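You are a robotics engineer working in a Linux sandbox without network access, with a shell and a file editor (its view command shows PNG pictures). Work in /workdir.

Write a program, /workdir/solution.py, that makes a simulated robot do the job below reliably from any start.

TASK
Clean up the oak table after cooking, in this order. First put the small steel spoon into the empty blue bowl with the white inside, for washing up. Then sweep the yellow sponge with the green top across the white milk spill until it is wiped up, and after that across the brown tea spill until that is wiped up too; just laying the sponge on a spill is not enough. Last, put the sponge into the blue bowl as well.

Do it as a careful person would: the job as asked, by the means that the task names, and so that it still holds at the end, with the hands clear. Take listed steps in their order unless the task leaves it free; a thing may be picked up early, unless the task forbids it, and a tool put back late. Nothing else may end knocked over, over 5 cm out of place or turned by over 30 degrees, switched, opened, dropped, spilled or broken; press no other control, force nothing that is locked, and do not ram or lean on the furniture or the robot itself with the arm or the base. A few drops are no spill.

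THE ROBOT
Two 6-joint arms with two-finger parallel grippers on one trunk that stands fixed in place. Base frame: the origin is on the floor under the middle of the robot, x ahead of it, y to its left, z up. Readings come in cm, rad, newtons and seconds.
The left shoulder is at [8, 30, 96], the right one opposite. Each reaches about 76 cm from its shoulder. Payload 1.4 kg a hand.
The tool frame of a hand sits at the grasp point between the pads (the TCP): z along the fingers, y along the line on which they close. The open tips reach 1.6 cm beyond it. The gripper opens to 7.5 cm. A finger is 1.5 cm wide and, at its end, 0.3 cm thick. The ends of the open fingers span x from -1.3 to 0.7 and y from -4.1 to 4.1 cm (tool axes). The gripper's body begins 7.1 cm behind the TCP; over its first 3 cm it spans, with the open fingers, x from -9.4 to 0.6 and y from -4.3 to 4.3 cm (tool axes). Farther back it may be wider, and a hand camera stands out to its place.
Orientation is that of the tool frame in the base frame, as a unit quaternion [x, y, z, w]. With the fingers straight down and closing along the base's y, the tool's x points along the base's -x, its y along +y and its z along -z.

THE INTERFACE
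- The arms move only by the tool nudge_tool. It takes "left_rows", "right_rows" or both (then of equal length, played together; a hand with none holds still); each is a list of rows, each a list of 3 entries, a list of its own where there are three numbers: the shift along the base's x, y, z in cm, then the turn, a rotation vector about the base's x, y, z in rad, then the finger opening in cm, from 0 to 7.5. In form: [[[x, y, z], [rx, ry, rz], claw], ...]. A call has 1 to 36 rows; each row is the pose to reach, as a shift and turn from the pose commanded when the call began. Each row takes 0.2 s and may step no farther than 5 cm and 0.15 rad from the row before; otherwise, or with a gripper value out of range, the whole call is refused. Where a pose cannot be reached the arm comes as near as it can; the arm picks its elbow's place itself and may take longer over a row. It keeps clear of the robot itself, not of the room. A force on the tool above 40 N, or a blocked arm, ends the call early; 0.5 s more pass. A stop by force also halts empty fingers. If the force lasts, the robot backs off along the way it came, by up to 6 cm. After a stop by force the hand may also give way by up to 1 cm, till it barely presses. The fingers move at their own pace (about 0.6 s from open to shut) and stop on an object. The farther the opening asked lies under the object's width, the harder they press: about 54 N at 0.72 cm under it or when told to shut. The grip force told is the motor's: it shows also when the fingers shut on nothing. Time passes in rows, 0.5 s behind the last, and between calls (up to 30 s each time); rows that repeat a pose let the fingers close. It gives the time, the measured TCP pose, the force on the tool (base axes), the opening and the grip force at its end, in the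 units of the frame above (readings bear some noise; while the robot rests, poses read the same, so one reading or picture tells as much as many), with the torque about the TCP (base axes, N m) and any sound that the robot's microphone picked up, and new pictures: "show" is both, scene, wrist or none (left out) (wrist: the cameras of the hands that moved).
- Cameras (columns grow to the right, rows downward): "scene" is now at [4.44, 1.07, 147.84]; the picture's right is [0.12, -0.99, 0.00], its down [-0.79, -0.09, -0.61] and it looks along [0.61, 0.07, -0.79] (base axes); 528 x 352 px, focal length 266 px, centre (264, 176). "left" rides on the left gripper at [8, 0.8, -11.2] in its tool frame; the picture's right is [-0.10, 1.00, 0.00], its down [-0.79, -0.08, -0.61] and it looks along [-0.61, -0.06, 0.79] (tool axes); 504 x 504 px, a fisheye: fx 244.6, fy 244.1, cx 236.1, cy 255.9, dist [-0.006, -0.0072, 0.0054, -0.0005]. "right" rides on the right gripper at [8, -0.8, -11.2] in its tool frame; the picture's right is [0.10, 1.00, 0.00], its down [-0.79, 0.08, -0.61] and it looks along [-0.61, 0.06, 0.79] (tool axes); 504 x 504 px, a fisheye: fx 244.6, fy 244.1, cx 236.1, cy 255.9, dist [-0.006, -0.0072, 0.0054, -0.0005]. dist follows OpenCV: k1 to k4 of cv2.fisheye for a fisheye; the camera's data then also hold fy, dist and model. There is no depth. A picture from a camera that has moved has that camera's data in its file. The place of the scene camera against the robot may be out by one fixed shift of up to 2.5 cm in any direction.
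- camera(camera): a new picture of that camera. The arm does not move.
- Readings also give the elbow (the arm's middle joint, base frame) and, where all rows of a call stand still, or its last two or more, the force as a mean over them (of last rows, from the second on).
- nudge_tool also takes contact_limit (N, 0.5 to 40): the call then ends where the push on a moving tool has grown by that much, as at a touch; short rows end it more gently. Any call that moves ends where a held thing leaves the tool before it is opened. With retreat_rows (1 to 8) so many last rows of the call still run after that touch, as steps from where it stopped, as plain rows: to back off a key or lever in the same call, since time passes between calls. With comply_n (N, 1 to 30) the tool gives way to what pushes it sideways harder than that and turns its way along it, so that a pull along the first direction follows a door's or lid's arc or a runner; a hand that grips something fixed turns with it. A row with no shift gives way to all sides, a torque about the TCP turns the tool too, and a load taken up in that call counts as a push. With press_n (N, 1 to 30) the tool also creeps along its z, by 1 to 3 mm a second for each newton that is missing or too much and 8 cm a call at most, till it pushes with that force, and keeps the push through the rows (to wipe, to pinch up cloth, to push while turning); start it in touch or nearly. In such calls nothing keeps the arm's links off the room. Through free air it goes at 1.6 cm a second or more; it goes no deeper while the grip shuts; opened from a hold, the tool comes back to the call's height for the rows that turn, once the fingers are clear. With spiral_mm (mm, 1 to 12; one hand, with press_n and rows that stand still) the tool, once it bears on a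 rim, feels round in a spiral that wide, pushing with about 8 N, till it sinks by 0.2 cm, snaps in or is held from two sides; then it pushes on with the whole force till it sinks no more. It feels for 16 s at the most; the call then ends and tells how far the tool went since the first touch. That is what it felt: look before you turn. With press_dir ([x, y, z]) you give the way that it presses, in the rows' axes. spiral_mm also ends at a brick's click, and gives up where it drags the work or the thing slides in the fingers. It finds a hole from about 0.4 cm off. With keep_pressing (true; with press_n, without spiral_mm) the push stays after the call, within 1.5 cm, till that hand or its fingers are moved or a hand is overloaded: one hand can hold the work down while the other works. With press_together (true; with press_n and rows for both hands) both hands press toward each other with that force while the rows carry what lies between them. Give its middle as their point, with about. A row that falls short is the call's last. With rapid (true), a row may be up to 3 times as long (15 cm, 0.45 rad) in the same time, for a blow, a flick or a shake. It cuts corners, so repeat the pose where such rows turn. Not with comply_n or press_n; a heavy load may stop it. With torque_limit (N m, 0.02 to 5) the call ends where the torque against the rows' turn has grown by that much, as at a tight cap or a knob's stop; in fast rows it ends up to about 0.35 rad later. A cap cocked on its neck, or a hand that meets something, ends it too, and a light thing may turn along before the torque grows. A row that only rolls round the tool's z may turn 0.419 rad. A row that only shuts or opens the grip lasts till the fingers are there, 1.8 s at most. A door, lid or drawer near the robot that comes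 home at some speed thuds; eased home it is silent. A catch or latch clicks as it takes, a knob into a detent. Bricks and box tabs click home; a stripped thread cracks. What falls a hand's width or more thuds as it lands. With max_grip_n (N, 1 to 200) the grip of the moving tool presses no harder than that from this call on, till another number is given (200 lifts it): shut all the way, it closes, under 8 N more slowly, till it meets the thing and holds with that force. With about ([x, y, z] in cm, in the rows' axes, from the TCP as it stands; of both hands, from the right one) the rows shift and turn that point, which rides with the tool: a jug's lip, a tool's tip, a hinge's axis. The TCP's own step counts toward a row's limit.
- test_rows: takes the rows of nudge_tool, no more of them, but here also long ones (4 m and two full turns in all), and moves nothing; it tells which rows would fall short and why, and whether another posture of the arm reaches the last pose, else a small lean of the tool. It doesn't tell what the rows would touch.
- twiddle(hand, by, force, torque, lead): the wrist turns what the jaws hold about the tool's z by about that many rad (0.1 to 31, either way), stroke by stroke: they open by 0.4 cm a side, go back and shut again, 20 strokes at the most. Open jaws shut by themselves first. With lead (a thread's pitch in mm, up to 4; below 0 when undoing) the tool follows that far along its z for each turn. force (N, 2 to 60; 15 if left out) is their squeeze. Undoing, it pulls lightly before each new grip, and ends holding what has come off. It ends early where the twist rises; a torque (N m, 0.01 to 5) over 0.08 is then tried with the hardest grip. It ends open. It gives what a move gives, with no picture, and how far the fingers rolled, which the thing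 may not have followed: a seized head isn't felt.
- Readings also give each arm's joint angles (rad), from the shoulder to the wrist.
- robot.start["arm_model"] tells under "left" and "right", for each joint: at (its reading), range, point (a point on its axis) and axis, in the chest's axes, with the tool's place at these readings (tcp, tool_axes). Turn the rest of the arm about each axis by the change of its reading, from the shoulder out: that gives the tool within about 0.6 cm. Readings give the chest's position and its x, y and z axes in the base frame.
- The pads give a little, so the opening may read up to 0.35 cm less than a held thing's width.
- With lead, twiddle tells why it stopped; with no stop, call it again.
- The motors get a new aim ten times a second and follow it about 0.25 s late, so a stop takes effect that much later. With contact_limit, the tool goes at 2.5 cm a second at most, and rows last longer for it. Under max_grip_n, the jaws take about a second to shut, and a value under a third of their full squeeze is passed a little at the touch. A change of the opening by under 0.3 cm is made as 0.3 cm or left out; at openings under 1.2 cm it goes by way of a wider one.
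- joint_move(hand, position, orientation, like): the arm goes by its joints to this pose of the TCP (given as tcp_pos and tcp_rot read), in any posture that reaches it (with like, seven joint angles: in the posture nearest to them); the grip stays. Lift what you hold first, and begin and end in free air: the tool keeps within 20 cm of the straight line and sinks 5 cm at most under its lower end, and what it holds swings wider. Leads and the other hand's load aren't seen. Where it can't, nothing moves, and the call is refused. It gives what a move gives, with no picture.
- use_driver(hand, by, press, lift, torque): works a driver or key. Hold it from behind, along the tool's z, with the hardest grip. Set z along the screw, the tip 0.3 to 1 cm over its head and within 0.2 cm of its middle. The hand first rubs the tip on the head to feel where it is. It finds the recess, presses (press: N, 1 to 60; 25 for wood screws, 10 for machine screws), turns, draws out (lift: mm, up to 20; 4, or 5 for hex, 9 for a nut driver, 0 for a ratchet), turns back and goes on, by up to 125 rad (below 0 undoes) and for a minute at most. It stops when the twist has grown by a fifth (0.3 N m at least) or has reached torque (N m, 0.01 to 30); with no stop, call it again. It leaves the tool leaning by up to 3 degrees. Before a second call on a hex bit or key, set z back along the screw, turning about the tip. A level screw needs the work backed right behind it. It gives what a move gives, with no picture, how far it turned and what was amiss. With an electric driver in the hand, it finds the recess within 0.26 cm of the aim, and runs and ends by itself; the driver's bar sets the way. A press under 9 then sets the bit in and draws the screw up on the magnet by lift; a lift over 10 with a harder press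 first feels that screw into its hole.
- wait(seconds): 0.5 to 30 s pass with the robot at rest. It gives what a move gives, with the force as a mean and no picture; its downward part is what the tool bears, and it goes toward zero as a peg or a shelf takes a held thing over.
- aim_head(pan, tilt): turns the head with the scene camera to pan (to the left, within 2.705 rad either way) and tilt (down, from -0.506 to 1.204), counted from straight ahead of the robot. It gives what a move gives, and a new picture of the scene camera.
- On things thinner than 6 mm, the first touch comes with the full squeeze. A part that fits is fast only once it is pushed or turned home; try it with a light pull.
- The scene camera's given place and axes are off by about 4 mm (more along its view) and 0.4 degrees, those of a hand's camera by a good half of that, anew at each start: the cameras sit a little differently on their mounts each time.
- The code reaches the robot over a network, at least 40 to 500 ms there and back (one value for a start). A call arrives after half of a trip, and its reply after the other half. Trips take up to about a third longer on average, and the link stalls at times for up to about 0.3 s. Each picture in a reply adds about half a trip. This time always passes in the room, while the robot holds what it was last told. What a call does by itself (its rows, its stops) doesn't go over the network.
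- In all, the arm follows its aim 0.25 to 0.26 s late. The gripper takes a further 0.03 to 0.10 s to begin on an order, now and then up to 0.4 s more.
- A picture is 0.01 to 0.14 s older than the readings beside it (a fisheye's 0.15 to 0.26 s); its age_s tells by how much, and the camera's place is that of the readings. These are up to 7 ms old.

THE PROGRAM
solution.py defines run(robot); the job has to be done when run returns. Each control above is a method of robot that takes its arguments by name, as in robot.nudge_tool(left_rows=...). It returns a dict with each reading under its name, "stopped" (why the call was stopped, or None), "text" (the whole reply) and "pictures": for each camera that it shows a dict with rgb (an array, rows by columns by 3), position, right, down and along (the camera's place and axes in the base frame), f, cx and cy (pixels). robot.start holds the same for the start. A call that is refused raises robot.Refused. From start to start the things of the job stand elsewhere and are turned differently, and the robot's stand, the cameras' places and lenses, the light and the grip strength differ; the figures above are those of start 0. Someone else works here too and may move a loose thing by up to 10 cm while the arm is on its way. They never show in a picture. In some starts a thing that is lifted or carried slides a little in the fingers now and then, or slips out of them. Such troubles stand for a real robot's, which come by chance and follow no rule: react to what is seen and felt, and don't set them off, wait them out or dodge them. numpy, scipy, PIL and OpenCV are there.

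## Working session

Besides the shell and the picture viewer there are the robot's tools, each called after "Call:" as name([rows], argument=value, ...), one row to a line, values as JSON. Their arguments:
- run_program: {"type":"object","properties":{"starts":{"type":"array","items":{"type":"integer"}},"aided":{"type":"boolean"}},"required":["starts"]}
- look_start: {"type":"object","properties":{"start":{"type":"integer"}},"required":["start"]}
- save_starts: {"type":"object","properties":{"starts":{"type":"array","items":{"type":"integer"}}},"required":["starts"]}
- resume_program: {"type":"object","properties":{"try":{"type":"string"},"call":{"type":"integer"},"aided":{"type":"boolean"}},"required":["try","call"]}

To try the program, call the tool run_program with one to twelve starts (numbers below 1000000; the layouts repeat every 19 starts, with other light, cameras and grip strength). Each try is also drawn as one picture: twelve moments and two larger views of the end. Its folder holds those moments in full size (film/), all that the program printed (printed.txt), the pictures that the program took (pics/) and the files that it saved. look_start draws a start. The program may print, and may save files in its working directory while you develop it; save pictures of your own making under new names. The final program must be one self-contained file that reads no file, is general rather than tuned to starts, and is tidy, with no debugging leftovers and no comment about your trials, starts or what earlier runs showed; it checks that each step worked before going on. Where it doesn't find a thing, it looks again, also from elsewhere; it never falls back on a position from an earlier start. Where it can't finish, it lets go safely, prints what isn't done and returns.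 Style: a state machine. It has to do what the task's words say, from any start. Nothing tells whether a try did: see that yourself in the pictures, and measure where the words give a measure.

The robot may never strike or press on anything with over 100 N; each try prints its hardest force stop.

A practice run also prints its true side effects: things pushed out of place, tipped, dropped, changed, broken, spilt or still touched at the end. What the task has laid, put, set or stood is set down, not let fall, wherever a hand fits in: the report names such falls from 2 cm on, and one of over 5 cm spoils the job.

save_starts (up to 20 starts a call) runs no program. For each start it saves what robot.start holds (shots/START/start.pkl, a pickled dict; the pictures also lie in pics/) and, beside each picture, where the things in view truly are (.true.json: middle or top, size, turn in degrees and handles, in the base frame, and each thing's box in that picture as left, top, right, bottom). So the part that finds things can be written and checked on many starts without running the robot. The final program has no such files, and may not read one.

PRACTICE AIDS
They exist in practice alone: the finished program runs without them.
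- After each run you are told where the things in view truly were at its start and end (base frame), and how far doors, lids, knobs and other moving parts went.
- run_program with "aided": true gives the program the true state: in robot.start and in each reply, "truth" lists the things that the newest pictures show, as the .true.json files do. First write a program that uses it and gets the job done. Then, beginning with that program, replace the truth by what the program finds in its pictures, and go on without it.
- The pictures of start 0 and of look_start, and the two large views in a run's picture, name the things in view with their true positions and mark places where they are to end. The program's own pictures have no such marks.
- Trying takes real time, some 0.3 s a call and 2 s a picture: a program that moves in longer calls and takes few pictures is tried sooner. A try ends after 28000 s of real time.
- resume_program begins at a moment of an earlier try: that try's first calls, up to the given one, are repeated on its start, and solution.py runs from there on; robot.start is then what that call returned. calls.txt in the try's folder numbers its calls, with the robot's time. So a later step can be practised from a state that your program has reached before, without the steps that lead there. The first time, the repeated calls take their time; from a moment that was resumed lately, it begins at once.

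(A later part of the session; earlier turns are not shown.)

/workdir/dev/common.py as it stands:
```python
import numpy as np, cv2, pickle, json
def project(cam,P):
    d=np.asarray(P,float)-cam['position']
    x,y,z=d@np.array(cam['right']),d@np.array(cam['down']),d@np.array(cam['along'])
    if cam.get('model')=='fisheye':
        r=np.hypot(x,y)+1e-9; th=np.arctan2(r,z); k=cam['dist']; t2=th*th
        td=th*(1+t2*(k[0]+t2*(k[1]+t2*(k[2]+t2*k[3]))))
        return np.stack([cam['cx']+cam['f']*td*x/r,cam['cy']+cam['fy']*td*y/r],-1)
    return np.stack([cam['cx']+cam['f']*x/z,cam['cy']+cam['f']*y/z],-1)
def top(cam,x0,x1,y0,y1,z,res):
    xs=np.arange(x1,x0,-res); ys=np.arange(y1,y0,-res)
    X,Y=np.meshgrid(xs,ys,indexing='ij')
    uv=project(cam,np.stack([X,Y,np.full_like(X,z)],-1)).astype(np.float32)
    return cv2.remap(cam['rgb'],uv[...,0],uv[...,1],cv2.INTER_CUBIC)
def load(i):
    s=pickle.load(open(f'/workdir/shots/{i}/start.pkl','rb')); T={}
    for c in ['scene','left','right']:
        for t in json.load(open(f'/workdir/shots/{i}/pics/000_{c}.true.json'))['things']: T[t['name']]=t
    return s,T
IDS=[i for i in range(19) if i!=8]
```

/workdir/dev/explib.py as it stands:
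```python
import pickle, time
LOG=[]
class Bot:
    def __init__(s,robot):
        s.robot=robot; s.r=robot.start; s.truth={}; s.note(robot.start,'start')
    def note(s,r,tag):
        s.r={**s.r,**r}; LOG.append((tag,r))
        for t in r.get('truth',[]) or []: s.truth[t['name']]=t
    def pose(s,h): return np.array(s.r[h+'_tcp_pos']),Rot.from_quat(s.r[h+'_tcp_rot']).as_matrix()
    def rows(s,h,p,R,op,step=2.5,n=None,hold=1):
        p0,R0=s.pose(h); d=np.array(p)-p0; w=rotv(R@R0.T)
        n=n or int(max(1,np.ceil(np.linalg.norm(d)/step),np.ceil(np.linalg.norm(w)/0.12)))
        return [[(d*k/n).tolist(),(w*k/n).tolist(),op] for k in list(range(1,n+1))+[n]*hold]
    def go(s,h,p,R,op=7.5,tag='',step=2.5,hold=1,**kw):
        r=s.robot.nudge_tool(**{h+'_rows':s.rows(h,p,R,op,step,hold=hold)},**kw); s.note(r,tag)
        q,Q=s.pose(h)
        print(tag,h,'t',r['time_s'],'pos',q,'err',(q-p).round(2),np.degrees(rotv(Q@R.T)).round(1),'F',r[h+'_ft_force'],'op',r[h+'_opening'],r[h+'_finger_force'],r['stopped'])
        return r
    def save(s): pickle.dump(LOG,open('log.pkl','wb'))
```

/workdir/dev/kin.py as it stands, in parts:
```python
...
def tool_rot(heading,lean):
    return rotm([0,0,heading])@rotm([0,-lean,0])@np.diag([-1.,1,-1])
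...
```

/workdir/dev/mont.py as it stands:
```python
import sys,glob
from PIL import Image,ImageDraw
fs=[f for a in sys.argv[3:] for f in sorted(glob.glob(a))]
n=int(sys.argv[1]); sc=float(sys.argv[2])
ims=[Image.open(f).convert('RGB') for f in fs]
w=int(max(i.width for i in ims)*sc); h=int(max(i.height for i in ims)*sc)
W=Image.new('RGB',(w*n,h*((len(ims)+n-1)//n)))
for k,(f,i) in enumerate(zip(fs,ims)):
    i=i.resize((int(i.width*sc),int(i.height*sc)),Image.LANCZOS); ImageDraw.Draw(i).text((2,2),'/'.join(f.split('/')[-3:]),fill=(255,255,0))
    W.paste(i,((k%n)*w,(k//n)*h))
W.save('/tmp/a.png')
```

View /tmp/a.png

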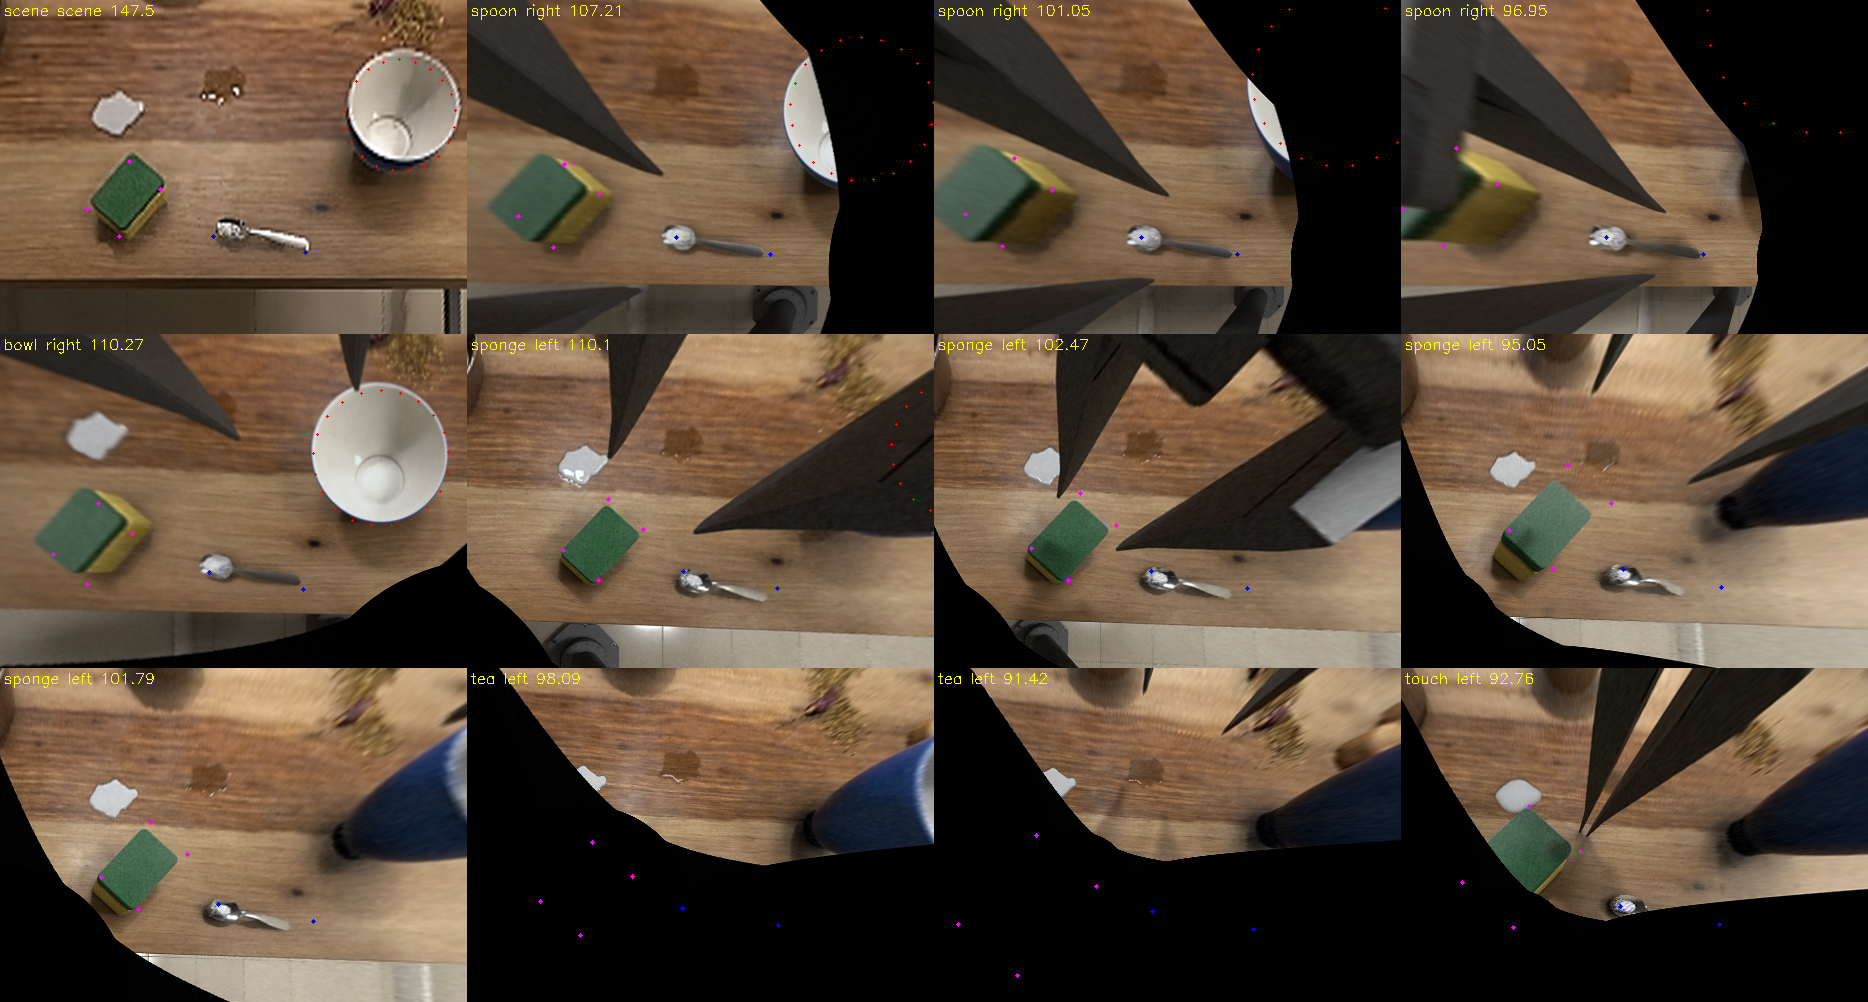

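```bash
cd /workdir/dev; python3 -c "
import pickle
L=pickle.load(open('../runs/002_start4/log.pkl','rb'))
for tag,r in L:
    if tag in('bowl',): print(r['text'][-900:]); print(r.keys())
L=pickle.load(open('../runs/002_start0/log.pkl','rb'))
print(L[9][1]['text'][-600:])
"
cat > exp2.py <<'E'
def run(robot):
    b=Bot(robot); T=b.truth
    try:
        for h,sg in(('left',1),('right',-1)):
            p,R=b.pose(h); b.go(h,p+[0,0,12],R,tag='up')
            b.go(h,[28,sg*45,103],tool_rot(sg*0.5,0),tag='park')
        b.note(robot.aim_head(pan=0,tilt=0.95),'scene')
        g=T['sponge']; c=np.array(g['centre']); k=np.array(g['corners'])[:,:2]
        e=max([k[1]-k[0],k[2]-k[1]],key=np.linalg.norm); yaw=np.arctan2(e[1],e[0])
        az=np.arctan2(c[1]-30,c[0]-6); yaw=az+(yaw-az+np.pi/2)%np.pi-np.pi/2
        lean=np.radians(47); R=tool_rot(yaw,lean)
        c=c-2*np.array([np.cos(yaw),np.sin(yaw),0])
        for z in (100,94,91,87.4):
            b.go('left',[c[0],c[1],z],R,tag='sponge',show='wrist')
        p,_=b.pose('left')
        r=robot.nudge_tool(left_rows=[[[0,0,0],[0,0,0],0]]*8,max_grip_n=25,show='both'); b.note(r,'grip'); print(r['text'])
        b.go('left',p+[0,0,5],R,op=0,tag='lift',show='both')
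        m=np.array(T['round steel masala box']['centre'])
        for name,off in (('milk',[-14,-26.8,0]),('tea',[-10,-42.3,0])):
            s=m+off
            az=np.arctan2(s[1]-30,s[0]-6); u=np.array([np.cos(az),np.sin(az),0]); v=np.array([-u[1],u[0],0]); R=tool_rot(az,lean)
            p=s-2*u+6.5*v
            b.go('left',[p[0],p[1],92],R,op=0,tag='over',show='both')
            b.go('left',[p[0],p[1],88.3],R,op=0,tag='low')
            r=robot.nudge_tool(left_rows=[[[0,0,0],[0,0,0],0]]*8,press_n=5,press_dir=[0,0,-1],show='both'); b.note(r,'press'); print(r['text'])
            for sg in(-1,1):
                rows=[[(sg*v*k).tolist(),[0,0,0],0] for k in range(1,14)]
                r=robot.nudge_tool(left_rows=rows,press_n=5,press_dir=[0,0,-1],show='both'); b.note(r,'wipe'); print('wipe',r['left_tcp_pos'],r['left_ft_force'],r['left_opening'],r['stopped'])
                if sg<0:
                    q,_=b.pose('left'); b.go('left',q+[0,0,5],R,op=0,tag='up')
                    b.go('left',q+[0,0,12]-6*v*sg+2*u*0,R,op=0,tag='look',show='both')
                    b.go('left',q+[0,0,1],R,op=0,tag='down')
            q,_=b.pose('left'); b.go('left',q+[0,0,5],R,op=0,tag='up')
            b.go('left',[35,35,98],tool_rot(0,lean),op=0,tag='away',show='both')
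    finally: b.save()
E
cat kin.py explib.py exp2.py > ../solution.py
```

```text
eft_tcp_rot: [-0.251, 0.968, 0.002, 0.001]
left_ft_force: [2.1, 1.3, 1.1]
left_ft_torque: [0.06, 0.01, 0.02]
left_opening: 7.51
left_finger_force: 0.1
left_joint angles: [-0.583, 0.178, 0.0, 1.435, 1.525, 1.573, -0.077]
left_elbow: [11.58, 33.7, 122.0]
right_tcp_pos: [49.07, -16.88, 101.82]
right_tcp_rot: [-0.208, 0.967, 0.048, 0.139]
right_ft_force: [-10.1, -2.7, -7.4]
right_ft_torque: [0.15, -0.55, 0.03]
right_opening: 7.51
right_finger_force: 0.0
right_joint angles: [0.281, 0.719, 0.0, 0.675, 1.463, 1.494, -0.133]
right_elbow: [24.6, -24.59, 115.92]
right hand out of reach, approached as far as the arm can: row 9 (row 9: joint 4 at its end (1 is at the shoulder); short by 1.0 cm and 0.052 rad)
right joints allow a turn about the tool's z of: [2.269, -1.92]
chest position: [-0.0, 0.0, 95.97]
chest axes: [[1.0, 0.0, 0.0], [0.0, 1.0, 0.0], [0.0, 0.0, 1.0]]
head pan, tilt: [-0.002, 0.951]
dict_keys(['stopped', 'text', 'time_s', 'left_tcp_pos', 'left_tcp_rot', 'left_ft_force', 'left_ft_torque', 'left_opening', 'left_finger_force', 'left_joint angles', 'left_elbow', 'right_tcp_pos', 'right_tcp_rot', 'right_ft_force', 'right_ft_torque', 'right_opening', 'right_finger_force', 'right_joint angles', 'right_elbow', 'right hand out of reach, approached as far as the arm can', "right joints allow a turn about the tool's z of", 'chest position', 'chest axes', 'head pan, tilt', 'truth', 'pictures'])
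right_tcp_rot: [-0.137, 0.973, 0.029, 0.184]
right_ft_force: [-1.2, -0.2, 0.6]
right_ft_torque: [0.06, -0.08, 0.01]
right_opening: 7.5
right_finger_force: 0.0
right_joint angles: [0.724, 1.122, 0.0, 0.26, 1.414, 1.723, 0.417]
right_elbow: [25.3, -12.89, 107.4]
right hand out of reach, approached as far as the arm can: row 3 (row 3: the arm can't take that pose from this posture; short by 2.3 cm and 0.0 rad)
right joints allow a turn about the tool's z of: [0.0, 0.0]
chest position: [0.01, 0.0, 96.0]
chest axes: [[1.0, 0.0, 0.0], [0.0, 1.0, 0.0], [0.0, 0.0, 1.0]]
head pan, tilt: [-0.002, 0.948]
```

Call:
run_program(starts=[4], aided=true)

```text
start 4: the program ran to its end; ended at 81 s after 31 calls; force stops 0; side effects: sponge is still touched; picture: runs/003_start4/film.png
truly, at the start (base frame, cm): steel spice spoon middle [38.1, -3.8, 85.6], turned -100.0 degrees; cereal bowl middle [51.9, -22.2, 88.4], turned -80.0 degrees; sponge middle [43.1, 15.6, 86.6]; salt cup middle [65.6, 45.2, 86.8], turned -90.0 degrees; red chilli powder cup middle [69.0, 38.3, 86.8], turned -90.0 degrees; round steel masala box middle [71.1, 44.3, 86.7], turned -90.0 degrees; turmeric cup middle [69.8, 51.1, 86.8], turned -90.0 degrees; coriander powder cup middle [75.7, 39.6, 86.8], turned -90.0 degrees; wooden tikki presser middle [68.0, -43.5, 90.8], turned -90.0 degrees; dry mango powder cup middle [75.6, 47.0, 86.8], turned -90.0 degrees; long dried red chilli middle [73.9, -21.5, 85.5], turned -90.0 degrees
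truly, at the end (base frame, cm): steel spice spoon middle [38.1, -3.8, 85.6], turned -100.0 degrees; cereal bowl middle [51.9, -22.2, 88.4], turned -80.0 degrees; sponge middle [37.0, 36.8, 94.3]; salt cup middle [65.6, 45.2, 86.8], turned -90.0 degrees; red chilli powder cup middle [69.0, 38.3, 86.8], turned -90.0 degrees; round steel masala box middle [71.1, 44.3, 86.7], turned -90.0 degrees; turmeric cup middle [69.8, 51.1, 86.8], turned -90.0 degrees; coriander powder cup middle [75.7, 39.6, 86.8], turned -90.0 degrees; wooden tikki presser middle [68.0, -43.5, 90.8], turned -90.0 degrees; dry mango powder cup middle [75.6, 47.0, 86.8], turned -90.0 degrees
truly, parts that move: hob's higher key slides from 0 (shut) to 2 (open) mm: -0 at the start, -0 to -0 on the way, -0 at the end
[55.84, 13.28, 87.22] [-4.9, 4.6, 4.3] 0.27 None
up left t 39.7 pos [54.01 12.15 88.81] err [-1.83 -1.13 -3.41] [ 0.3  5.3 -1.9] F [0.2, 0.5, -2.0] op 0.27 24.7 None
look left t 41.9 pos [56.9  18.73 98.94] err [-0.37 -0.38 -0.28] [-0.9  1.3 -0.2] F [-3.1, -0.3, -3.5] op 0.27 24.5 None
down left t 44.2 pos [56.27 13.33 90.16] err [0.43 0.05 1.94] [-0.6 -1.9 -0.4] F [0.3, -0.1, 2.0] op 0.27 24.4 None
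wipe [60.28, 25.04, 89.59] [-5.0, -1.9, 3.8] 0.27 None
up left t 49.4 pos [58.7  25.79 91.63] err [-1.58  0.75 -2.96] [1.  4.2 0.5] F [-4.7, -0.4, -2.1] op 0.27 24.6 None
away left t 52.5 pos [35.75 35.43 98.5 ] err [0.75 0.43 0.5 ] [0.6 0.3 0.5] F [2.4, -0.4, 1.8] op 0.27 24.4 None
over left t 57.0 pos [61.81  8.87 92.06] err [-0.45  0.17  0.06] [ 0.1 -0.3  0.4] F [-6.9, 2.8, -1.5] op 0.3 25.8 None
low left t 58.7 pos [62.65  8.26 89.64] err [ 0.39 -0.44  1.34] [-0.7 -1.2 -0.5] F [-1.1, 1.1, 2.8] op 0.27 24.2 None
time_s: 61.1
left_tcp_pos: [62.82, 7.91, 88.27]
left_tcp_rot: [0.217, 0.883, -0.101, 0.404]
left_ft_force: [-4.0, 0.9, 3.7]
left_mean force: [-0.33, -0.14, 3.93]
left_ft_torque: [0.05, 0.01, 0.1]
left_opening: 0.27
left_finger_force: 24.4
left_joint angles: [0.347, 0.826, 0.0, 1.25, 0.213, 1.466, -0.087]
left_elbow: [26.12, 22.71, 113.9]
right_tcp_pos: [28.01, -45.0, 103.44]
right_tcp_rot: [0.248, 0.969, -0.005, 0.012]
right_ft_force: [-1.2, 1.3, -1.6]
right_mean force: [-1.34, 1.04, -1.36]
right_ft_torque: [-0.01, -0.02, 0.01]
right_opening: 7.51
right_finger_force: 0.1
right_joint angles: [-0.583, 0.143, 0.0, 1.449, 1.524, 1.573, -0.084]
right_elbow: [10.81, -33.19, 122.09]
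left joints allow a turn about the tool's z of: [1.92, -2.094]
chest position: [-0.01, 0.0, 95.97]
chest axes: [[1.0, 0.0, 0.0001], [0.0, 1.0, 0.0], [-0.0001, 0.0, 1.0]]
head pan, tilt: [0.0, 0.951]
wipe [58.99, -2.13, 87.35] [1.1, 3.1, 4.2] 0.27 None
up left t 66.5 pos [56.8  -2.82 89.2 ] err [-2.19 -0.69 -3.15] [ 0.9  4.9 -2.1] F [-5.5, 4.2, -0.8] op 0.27 24.8 None
look left t 68.7 pos [61.5   2.75 99.25] err [-0.21 -0.47 -0.1 ] [-0.7  0.9  0. ] F [5.2, -3.2, 2.8] op 0.27 24.3 None
down left t 71.0 pos [59.2  -1.83 89.05] err [0.21 0.3  0.7 ] [-0.1 -0.6 -0.4] F [-3.1, 1.4, 1.4] op 0.27 24.2 None
wipe [65.17, 7.34, 87.79] [-9.2, 0.7, 3.8] 0.27 None
up left t 76.0 pos [64.66  9.1  90.24] err [-0.51  1.76 -2.55] [2.8 3.1 1.4] F [-8.7, 1.9, -1.5] op 0.27 24.2 None
away left t 80.4 pos [35.34 35.51 97.4 ] err [ 0.34  0.51 -0.6 ] [-0.1  0.6  1.1] F [2.8, -0.9, 2.0] op 0.3 25.6 None
```

```bash
cd /workdir; grep -v -E '^(right|chest|head|left_(j|e|ft_t|tcp_r)|left j)' runs/003_start4/printed.txt | head -40; python3 -c "
import pickle
L=pickle.load(open('runs/003_start4/log.pkl','rb'))
for tag,r in L:
    for t in r.get('truth') or []:
        if t['name']=='sponge': print(tag,r['left_tcp_pos'],{k:v for k,v in t.items() if k not in ('name','box')})
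"; python3 dev/mont.py 5 0.75 'runs/003_start4/pics/0[0-9][1-9]_left.png'
```

```text
up left t 1.9 pos [ 39.46  30.29 100.59] err [-0.14 -0.03 -0.23] [0. 0. 0.] F [-3.1, 0.3, -1.2] op 7.51 0.1 None
park left t 4.5 pos [ 28.26  45.13 102.87] err [ 0.26  0.13 -0.13] [0.  0.4 0.2] F [0.4, 0.0, -0.7] op 7.51 0.1 None
up right t 6.5 pos [ 30.7  -30.02  99.97] err [-0.08  0.04 -0.51] [-0.1  0.8  0. ] F [-0.7, 0.4, -2.3] op 7.51 0.1 None
park right t 8.9 pos [ 27.92 -44.9  103.38] err [-0.08  0.1   0.38] [-0.9 -1.1  0. ] F [-2.7, 2.2, -1.4] op 7.51 0.2 None
sponge left t 14.0 pos [ 41.34  17.03 100.7 ] err [-0.26  0.11  0.7 ] [ 0.  -0.5  0.3] F [-0.8, 0.0, 1.2] op 7.51 0.0 None
sponge left t 15.8 pos [41.86 16.94 94.1 ] err [0.26 0.02 0.1 ] [ 0.  -0.  -0.2] F [0.1, -0.4, 3.0] op 7.51 0.0 None
sponge left t 17.3 pos [41.49 16.92 90.92] err [-0.11 -0.   -0.08] [ 0.1  0.  -0.3] F [-0.7, 0.7, 2.8] op 7.51 0.0 None
sponge left t 18.9 pos [41.61 16.87 87.42] err [ 0.01 -0.05  0.02] [-0.2  0.1 -0. ] F [0.5, -0.1, 2.0] op 7.51 0.0 None
time_s: 25.2
left_tcp_pos: [42.21, 16.49, 88.18]
left_ft_force: [-2.0, 1.6, 3.7]
left_mean force: [-0.72, 0.84, 2.23]
left_opening: 0.54
left_finger_force: 20.7
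lift left t 27.4 pos [40.69 17.02 90.57] err [-0.92  0.15 -1.85] [0.7 3.2 0.1] F [-0.2, 0.6, -3.2] op 0.46 24.0 None
over left t 30.3 pos [56.71 23.93 92.89] err [ 0.01 -0.36  0.89] [ 0.7 -0.7 -0.4] F [-7.0, 0.6, -1.4] op 0.27 24.9 None
low left t 32.0 pos [57.36 24.08 89.48] err [ 0.66 -0.21  1.18] [-0.4 -1.5 -0.5] F [-0.8, -0.1, 3.9] op 0.27 24.4 None
time_s: 34.4
left_tcp_pos: [57.63, 24.06, 88.29]
left_ft_force: [0.1, -0.5, 4.4]
left_mean force: [-0.47, -0.78, 4.54]
left_opening: 0.27
left_finger_force: 23.9
wipe [55.84, 13.28, 87.22] [-4.9, 4.6, 4.3] 0.27 None
up left t 39.7 pos [54.01 12.15 88.81] err [-1.83 -1.13 -3.41] [ 0.3  5.3 -1.9] F [0.2, 0.5, -2.0] op 0.27 24.7 None
look left t 41.9 pos [56.9  18.73 98.94] err [-0.37 -0.38 -0.28] [-0.9  1.3 -0.2] F [-3.1, -0.3, -3.5] op 0.27 24.5 None
down left t 44.2 pos [56.27 13.33 90.16] err [0.43 0.05 1.94] [-0.6 -1.9 -0.4] F [0.3, -0.1, 2.0] op 0.27 24.4 None
wipe [60.28, 25.04, 89.59] [-5.0, -1.9, 3.8] 0.27 None
up left t 49.4 pos [58.7  25.79 91.63] err [-1.58  0.75 -2.96] [1.  4.2 0.5] F [-4.7, -0.4, -2.1] op 0.27 24.6 None
away left t 52.5 pos [35.75 35.43 98.5 ] err [0.75 0.43 0.5 ] [0.6 0.3 0.5] F [2.4, -0.4, 1.8] op 0.27 24.4 None
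over left t 57.0 pos [61.81  8.87 92.06] err [-0.45  0.17  0.06] [ 0.1 -0.3  0.4] F [-6.9, 2.8, -1.5] op 0.3 25.8 None
low left t 58.7 pos [62.65  8.26 89.64] err [ 0.39 -0.44  1.34] [-0.7 -1.2 -0.5] F [-1.1, 1.1, 2.8] op 0.27 24.2 None
time_s: 61.1
left_tcp_pos: [62.82, 7.91, 88.27]
left_ft_force: [-4.0, 0.9, 3.7]
left_mean force: [-0.33, -0.14, 3.93]
left_opening: 0.27
left_finger_force: 24.4
wipe [58.99, -2.13, 87.35] [1.1, 3.1, 4.2] 0.27 None
up left t 66.5 pos [56.8  -2.82 89.2 ] err [-2.19 -0.69 -3.15] [ 0.9  4.9 -2.1] F [-5.5, 4.2, -0.8] op 0.27 24.8 None
start [39.6, 30.32, 88.82] {'centre': [43.1, 15.6, 86.6], 'corners': [[48.4, 14.9, 85.3], [41.7, 20.8, 86.7], [37.8, 16.3, 85.3], [44.5, 10.4, 85.3]], 'top_z': 88.2}
up [39.46, 30.29, 100.59] {'centre': [43.1, 15.6, 86.6], 'corners': [[48.4, 14.9, 85.3], [41.7, 20.8, 86.7], [37.8, 16.3, 85.3], [44.5, 10.4, 85.3]], 'top_z': 88.2}
park [28.26, 45.13, 102.87] {'centre': [43.1, 15.6, 86.6], 'corners': [[48.4, 14.9, 85.3], [41.7, 20.8, 86.7], [37.8, 16.3, 85.3], [44.5, 10.4, 85.3]], 'top_z': 88.2}
up [28.26, 45.13, 102.88] {'centre': [43.1, 15.6, 86.6], 'corners': [[48.4, 14.9, 85.3], [41.7, 20.8, 86.7], [37.8, 16.3, 85.3], [44.5, 10.4, 85.3]], 'top_z': 88.2}
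park [28.27, 45.13, 102.89] {'centre': [43.1, 15.6, 86.6], 'corners': [[48.4, 14.9, 85.3], [41.7, 20.8, 86.7], [37.8, 16.3, 85.3], [44.5, 10.4, 85.3]], 'top_z': 88.2}
scene [28.27, 45.13, 102.89] {'centre': [43.1, 15.6, 86.6], 'corners': [[48.4, 14.9, 85.3], [41.7, 20.8, 86.7], [37.8, 16.3, 85.3], [44.5, 10.4, 85.3]], 'top_z': 88.2}
sponge [41.34, 17.03, 100.7] {'centre': [43.1, 15.6, 86.6], 'corners': [[48.4, 14.9, 85.3], [41.7, 20.8, 86.7], [37.8, 16.3, 85.3], [44.5, 10.4, 85.3]], 'top_z': 88.2}
sponge [41.86, 16.94, 94.1] {'centre': [43.1, 15.6, 86.6], 'corners': [[48.4, 14.9, 85.3], [41.7, 20.8, 86.7], [37.8, 16.3, 85.3], [44.5, 10.4, 85.3]], 'top_z': 88.2}
sponge [41.49, 16.92, 90.92] {'centre': [43.1, 15.6, 86.6], 'corners': [[48.4, 14.9, 85.3], [41.7, 20.8, 86.7], [37.8, 16.3, 85.3], [44.5, 10.4, 85.3]], 'top_z': 88.2}
sponge [41.61, 16.87, 87.42] {'centre': [43.1, 15.6, 86.6], 'corners': [[48.4, 14.9, 85.3], [41.7, 20.8, 86.7], [37.8, 16.3, 85.3], [44.5, 10.4, 85.3]], 'top_z': 88.2}
grip [42.21, 16.49, 88.18] {'centre': [43.4, 15.2, 86.9], 'corners': [[48.5, 15.0, 85.4], [41.9, 19.8, 86.2], [38.7, 16.2, 86.4], [44.2, 10.1, 85.7]], 'top_z': 89.1}
lift [40.69, 17.02, 90.57] {'centre': [41.7, 15.8, 88.6], 'corners': [[46.8, 14.7, 88.7], [40.6, 20.4, 88.4], [37.1, 17.2, 88.6], [42.7, 10.7, 89.3]], 'top_z': 91.3}
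over [56.71, 23.93, 92.89] {'centre': [58.5, 24.4, 90.1], 'corners': [[63.5, 26.3, 88.6], [55.0, 28.6, 89.9], [53.7, 22.4, 91.6], [62.0, 20.1, 90.4]], 'top_z': 93.6}
low [57.36, 24.08, 89.48] {'centre': [59.4, 24.9, 87.4], 'corners': [[64.5, 26.9, 87.6], [55.9, 29.0, 87.7], [54.5, 22.7, 87.8], [63.0, 20.6, 87.2]], 'top_z': 90.2}
press [57.63, 24.06, 88.29] {'centre': [59.8, 25.1, 86.8], 'corners': [[64.8, 27.1, 87.8], [56.1, 29.0, 87.8], [54.8, 22.8, 86.4], [63.4, 21.0, 85.9]], 'top_z': 89.0}
wipe [55.84, 13.28, 87.22] {'centre': [58.3, 15.1, 86.9], 'corners': [[63.4, 17.2, 86.5], [54.7, 19.2, 86.1], [53.3, 13.2, 86.6], [61.9, 11.0, 87.9]], 'top_z': 89.2}
up [54.01, 12.15, 88.81] {'centre': [56.3, 13.1, 86.9], 'corners': [[61.5, 14.6, 87.8], [53.1, 17.4, 87.8], [51.0, 11.4, 86.7], [59.4, 8.6, 86.0]], 'top_z': 89.3}
look [56.9, 18.73, 98.94] {'centre': [58.6, 19.1, 96.0], 'corners': [[63.5, 20.9, 94.3], [55.1, 23.3, 95.8], [53.8, 17.1, 97.7], [62.2, 14.8, 96.2]], 'top_z': 99.6}
down [56.27, 13.33, 90.16] {'centre': [58.2, 14.2, 87.8], 'corners': [[63.1, 16.6, 87.4], [54.4, 18.1, 87.7], [53.4, 11.8, 88.7], [62.0, 10.1, 87.9]], 'top_z': 90.9}
wipe [60.28, 25.04, 89.59] {'centre': [61.6, 22.4, 88.0], 'corners': [[66.6, 23.0, 89.6], [57.8, 26.0, 89.1], [56.6, 21.4, 85.8], [65.0, 18.4, 86.6]], 'top_z': 91.8}
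up [58.7, 25.79, 91.63] {'centre': [60.5, 26.1, 88.6], 'corners': [[65.5, 27.7, 86.9], [57.1, 30.4, 88.1], [55.6, 24.4, 90.3], [63.9, 21.8, 89.3]], 'top_z': 92.2}
away [35.75, 35.43, 98.5] {'centre': [37.4, 36.8, 95.5], 'corners': [[41.8, 39.7, 94.0], [33.0, 40.1, 95.3], [33.2, 33.9, 97.2], [41.8, 33.5, 96.0]], 'top_z': 99.1}
over [61.81, 8.87, 92.06] {'centre': [63.8, 9.0, 89.2], 'corners': [[69.0, 9.8, 87.8], [61.1, 13.7, 88.9], [58.6, 8.0, 90.8], [66.4, 4.1, 89.7]], 'top_z': 92.7}
low [62.65, 8.26, 89.64] {'centre': [64.8, 8.6, 87.5], 'corners': [[70.2, 9.8, 87.5], [62.0, 13.3, 87.7], [59.6, 7.3, 88.0], [67.6, 3.7, 87.3]], 'top_z': 90.3}
press [62.82, 7.91, 88.27] {'centre': [65.0, 8.3, 86.8], 'corners': [[70.2, 9.5, 87.8], [62.0, 12.8, 87.8], [59.7, 6.9, 86.4], [67.9, 3.7, 85.8]], 'top_z': 89.0}
wipe [58.99, -2.13, 87.35] {'centre': [61.7, -1.1, 86.8], 'corners': [[67.2, -0.2, 86.4], [59.1, 3.7, 86.0], [56.5, -1.8, 86.6], [64.4, -5.9, 87.9]], 'top_z': 89.1}
up [56.8, -2.82, 89.2] {'centre': [59.2, -2.6, 87.1], 'corners': [[64.6, -2.2, 87.8], [57.0, 2.4, 87.8], [53.7, -3.2, 87.1], [61.3, -7.7, 86.4]], 'top_z': 89.6}
look [61.5, 2.75, 99.25] {'centre': [63.2, 2.3, 96.3], 'corners': [[68.4, 3.0, 94.6], [60.6, 7.2, 96.0], [58.1, 1.5, 98.0], [65.7, -2.6, 96.6]], 'top_z': 99.9}
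down [59.2, -1.83, 89.05] {'centre': [61.3, -1.1, 87.1], 'corners': [[66.4, 0.8, 87.7], [57.9, 3.2, 87.8], [56.2, -3.0, 87.3], [64.7, -5.4, 86.2]], 'top_z': 89.7}
wipe [65.17, 7.34, 87.79] {'centre': [67.2, 7.3, 86.7], 'corners': [[72.5, 8.3, 87.9], [64.3, 11.8, 87.8], [62.0, 6.0, 86.1], [70.1, 2.6, 85.6]], 'top_z': 88.5}
up [64.66, 9.1, 90.24] {'centre': [66.8, 8.9, 87.8], 'corners': [[72.3, 9.4, 87.6], [64.6, 13.9, 87.7], [61.4, 8.2, 88.4], [68.9, 3.8, 87.9]], 'top_z': 90.8}
away [35.34, 35.51, 97.4] {'centre': [37.0, 36.8, 94.3], 'corners': [[41.3, 39.7, 92.6], [32.5, 40.0, 93.9], [32.8, 33.8, 96.2], [41.4, 33.5, 94.9]], 'top_z': 98.0}
```

View /tmp/a.png

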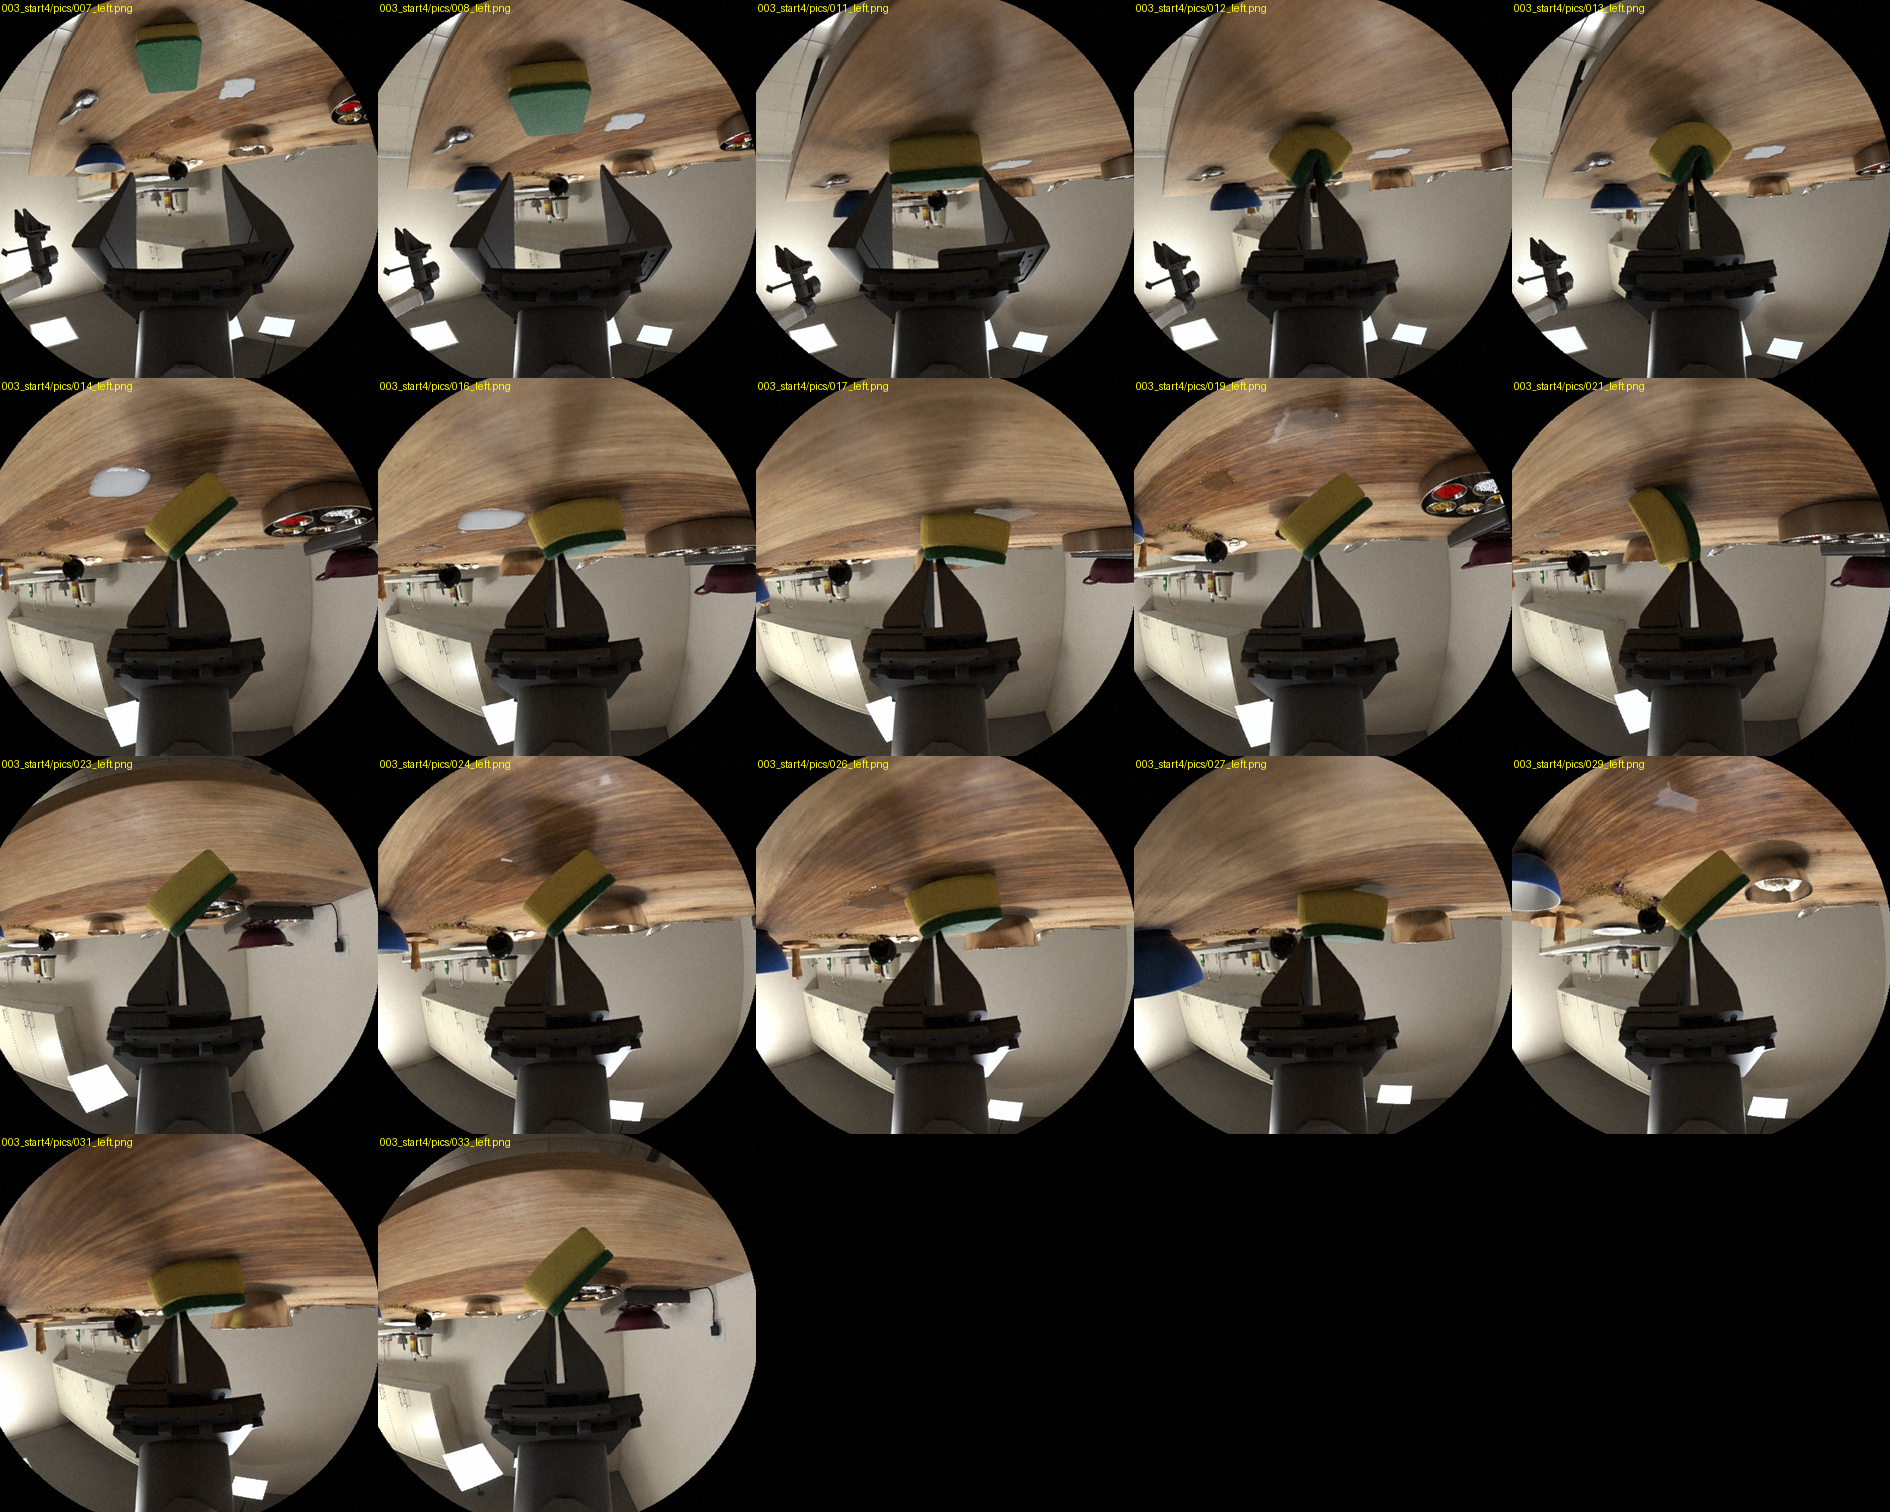

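```bash
cd /workdir/dev; cat > t4.py <<'E'
from common import *
import sys
L=pickle.load(open(sys.argv[1]+'/log.pkl','rb'))
T={t['name']:t for t in L[0][1]['truth']}
m=T['round steel masala box']['centre']
tiles=[]
for tag,r in L[1:]:
    for n,cam in r.get('pictures',{}).items():
        if tag not in sys.argv[2].split(','): continue
        res=0.07
        im=top(cam,m[0]-25,m[0],m[1]-55,m[1]-13,85,res).copy()
        cv2.putText(im,f'{tag} {n} {r["time_s"]}',(3,15),0,0.5,(255,255,0))
        tiles.append(im)
while len(tiles)%3: tiles.append(tiles[0]*0)
W=np.vstack([np.hstack(tiles[k*3:k*3+3]) for k in range(len(tiles)//3)])
cv2.imwrite('/tmp/a.png',W[...,::-1])
E
python3 t4.py ../runs/003_start4 scene,look,away
```

```text
(no output)
```

View /tmp/a.png

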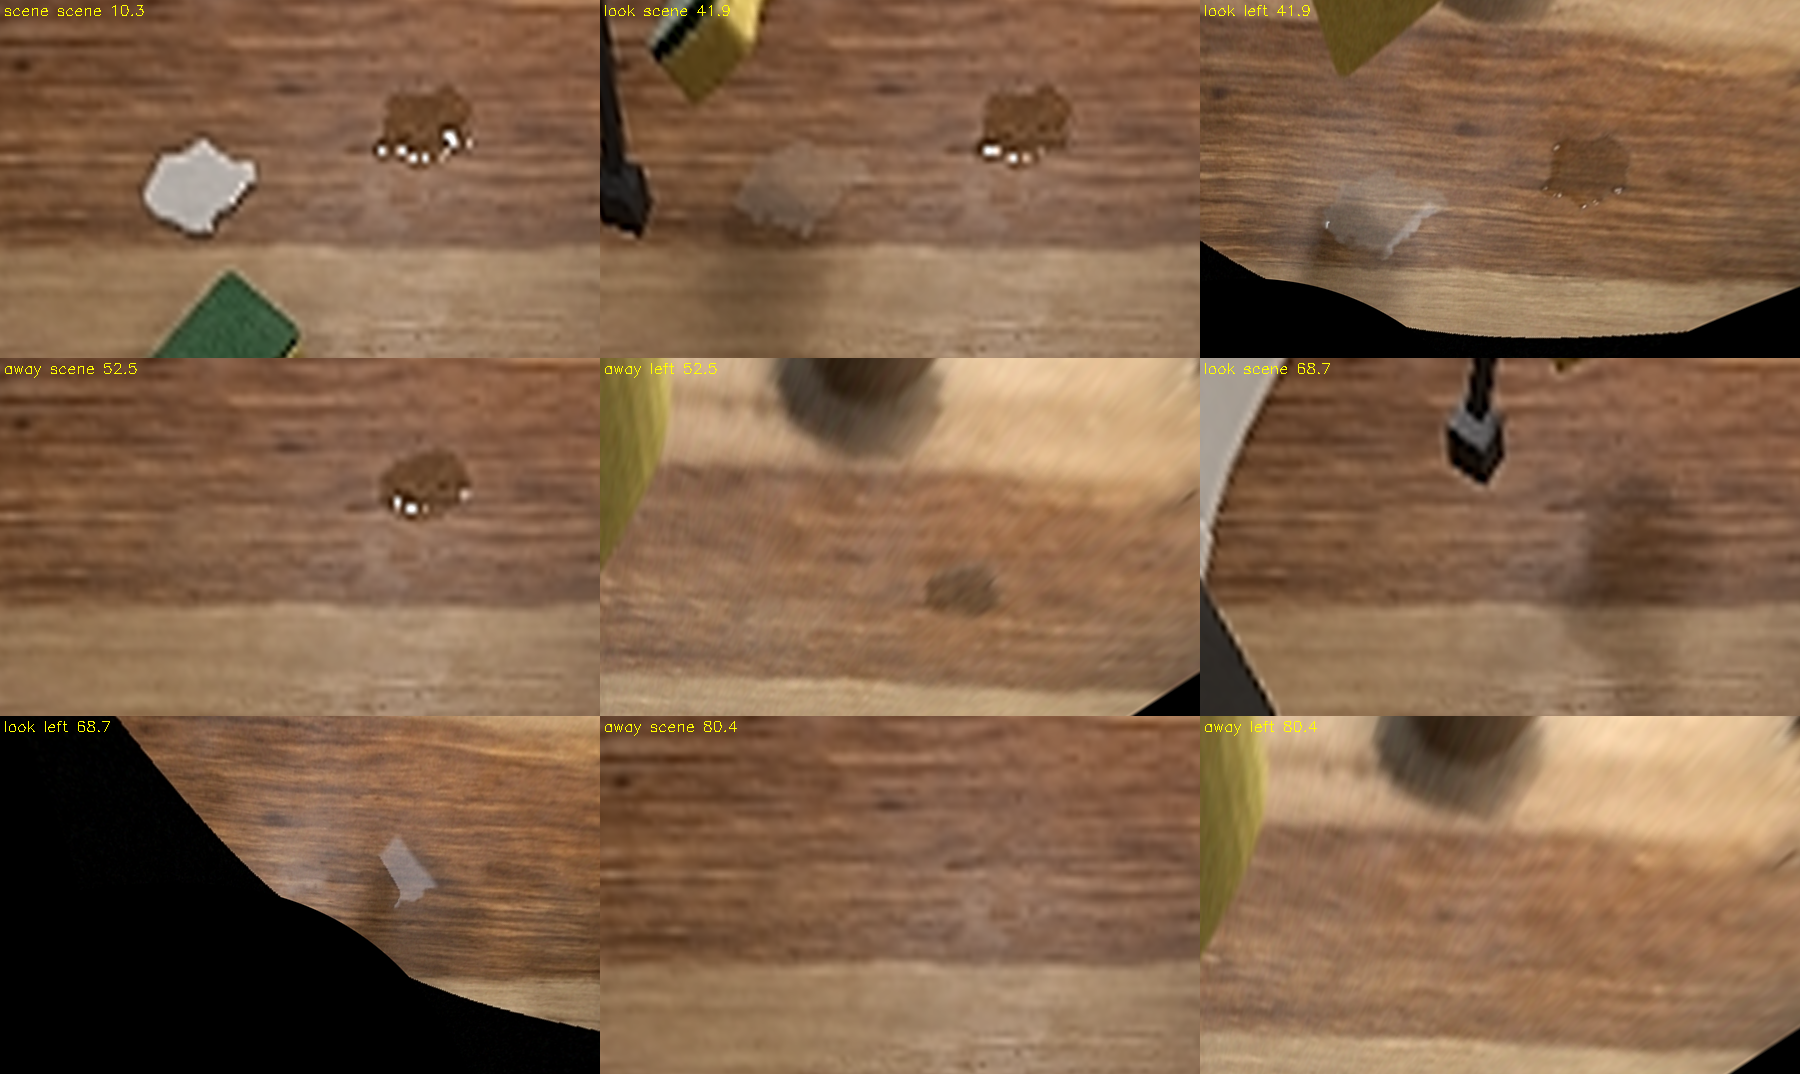

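```bash
cd /workdir/dev; cat > exp3.py <<'E'
def run(robot):
    b=Bot(robot); T=b.truth
    def still(op,n,tag,**kw):
        r=robot.nudge_tool(left_rows=[[[0,0,0],[0,0,0],op]]*n,**kw); b.note(r,tag)
        print(tag,op,r['time_s'],r['left_tcp_pos'],r['left_ft_force'],r.get('left_mean force'),'op',r['left_opening'],r['left_finger_force'],r['stopped'],T['sponge']['centre'],T['sponge']['top_z'])
    try:
        p,R=b.pose('left'); b.go('left',p+[0,0,12],R,tag='up')
        for lean,off in((45,1.5),(20,0)):
            g=T['sponge']; c=np.array(g['centre']); k=np.array(g['corners'])[:,:2]
            e=max([k[1]-k[0],k[2]-k[1]],key=np.linalg.norm); yaw=np.arctan2(e[1],e[0])
            az=np.arctan2(c[1]-30,c[0]-6); yaw=az+(yaw-az+np.pi/2)%np.pi-np.pi/2
            R=tool_rot(yaw,np.radians(lean))
            c=c-off*np.array([np.cos(yaw),np.sin(yaw),0])
            for z in (98,93,90,87.6):
                b.go('left',[c[0],c[1],z],R,tag='sponge',show='wrist' if z<95 else 'none')
            for n in range(2): still(7.5,6,'touch',press_n=3,press_dir=[0,0,-1],show='wrist' if n else 'none')
            for op in (5.5,5,4.5,4,3.3): still(op,3,'grip',show='wrist')
            still(4.3,3,'grip')
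            p,_=b.pose('left')
            b.go('left',p+[0,0,7],R,op=4.3,tag='lift',show='wrist')
            b.go('left',p+[0,0,1.5],R,op=4.3,tag='down')
            still(4.3,8,'press',press_n=3,press_dir=[0,0,-1],show='wrist')
            still(7.5,3,'open')
            b.go('left',p+[0,0,9],R,tag='lift',show='wrist')
    finally: b.save()
E
cat kin.py explib.py exp3.py > ../solution.py
```

```text
(no output)
```

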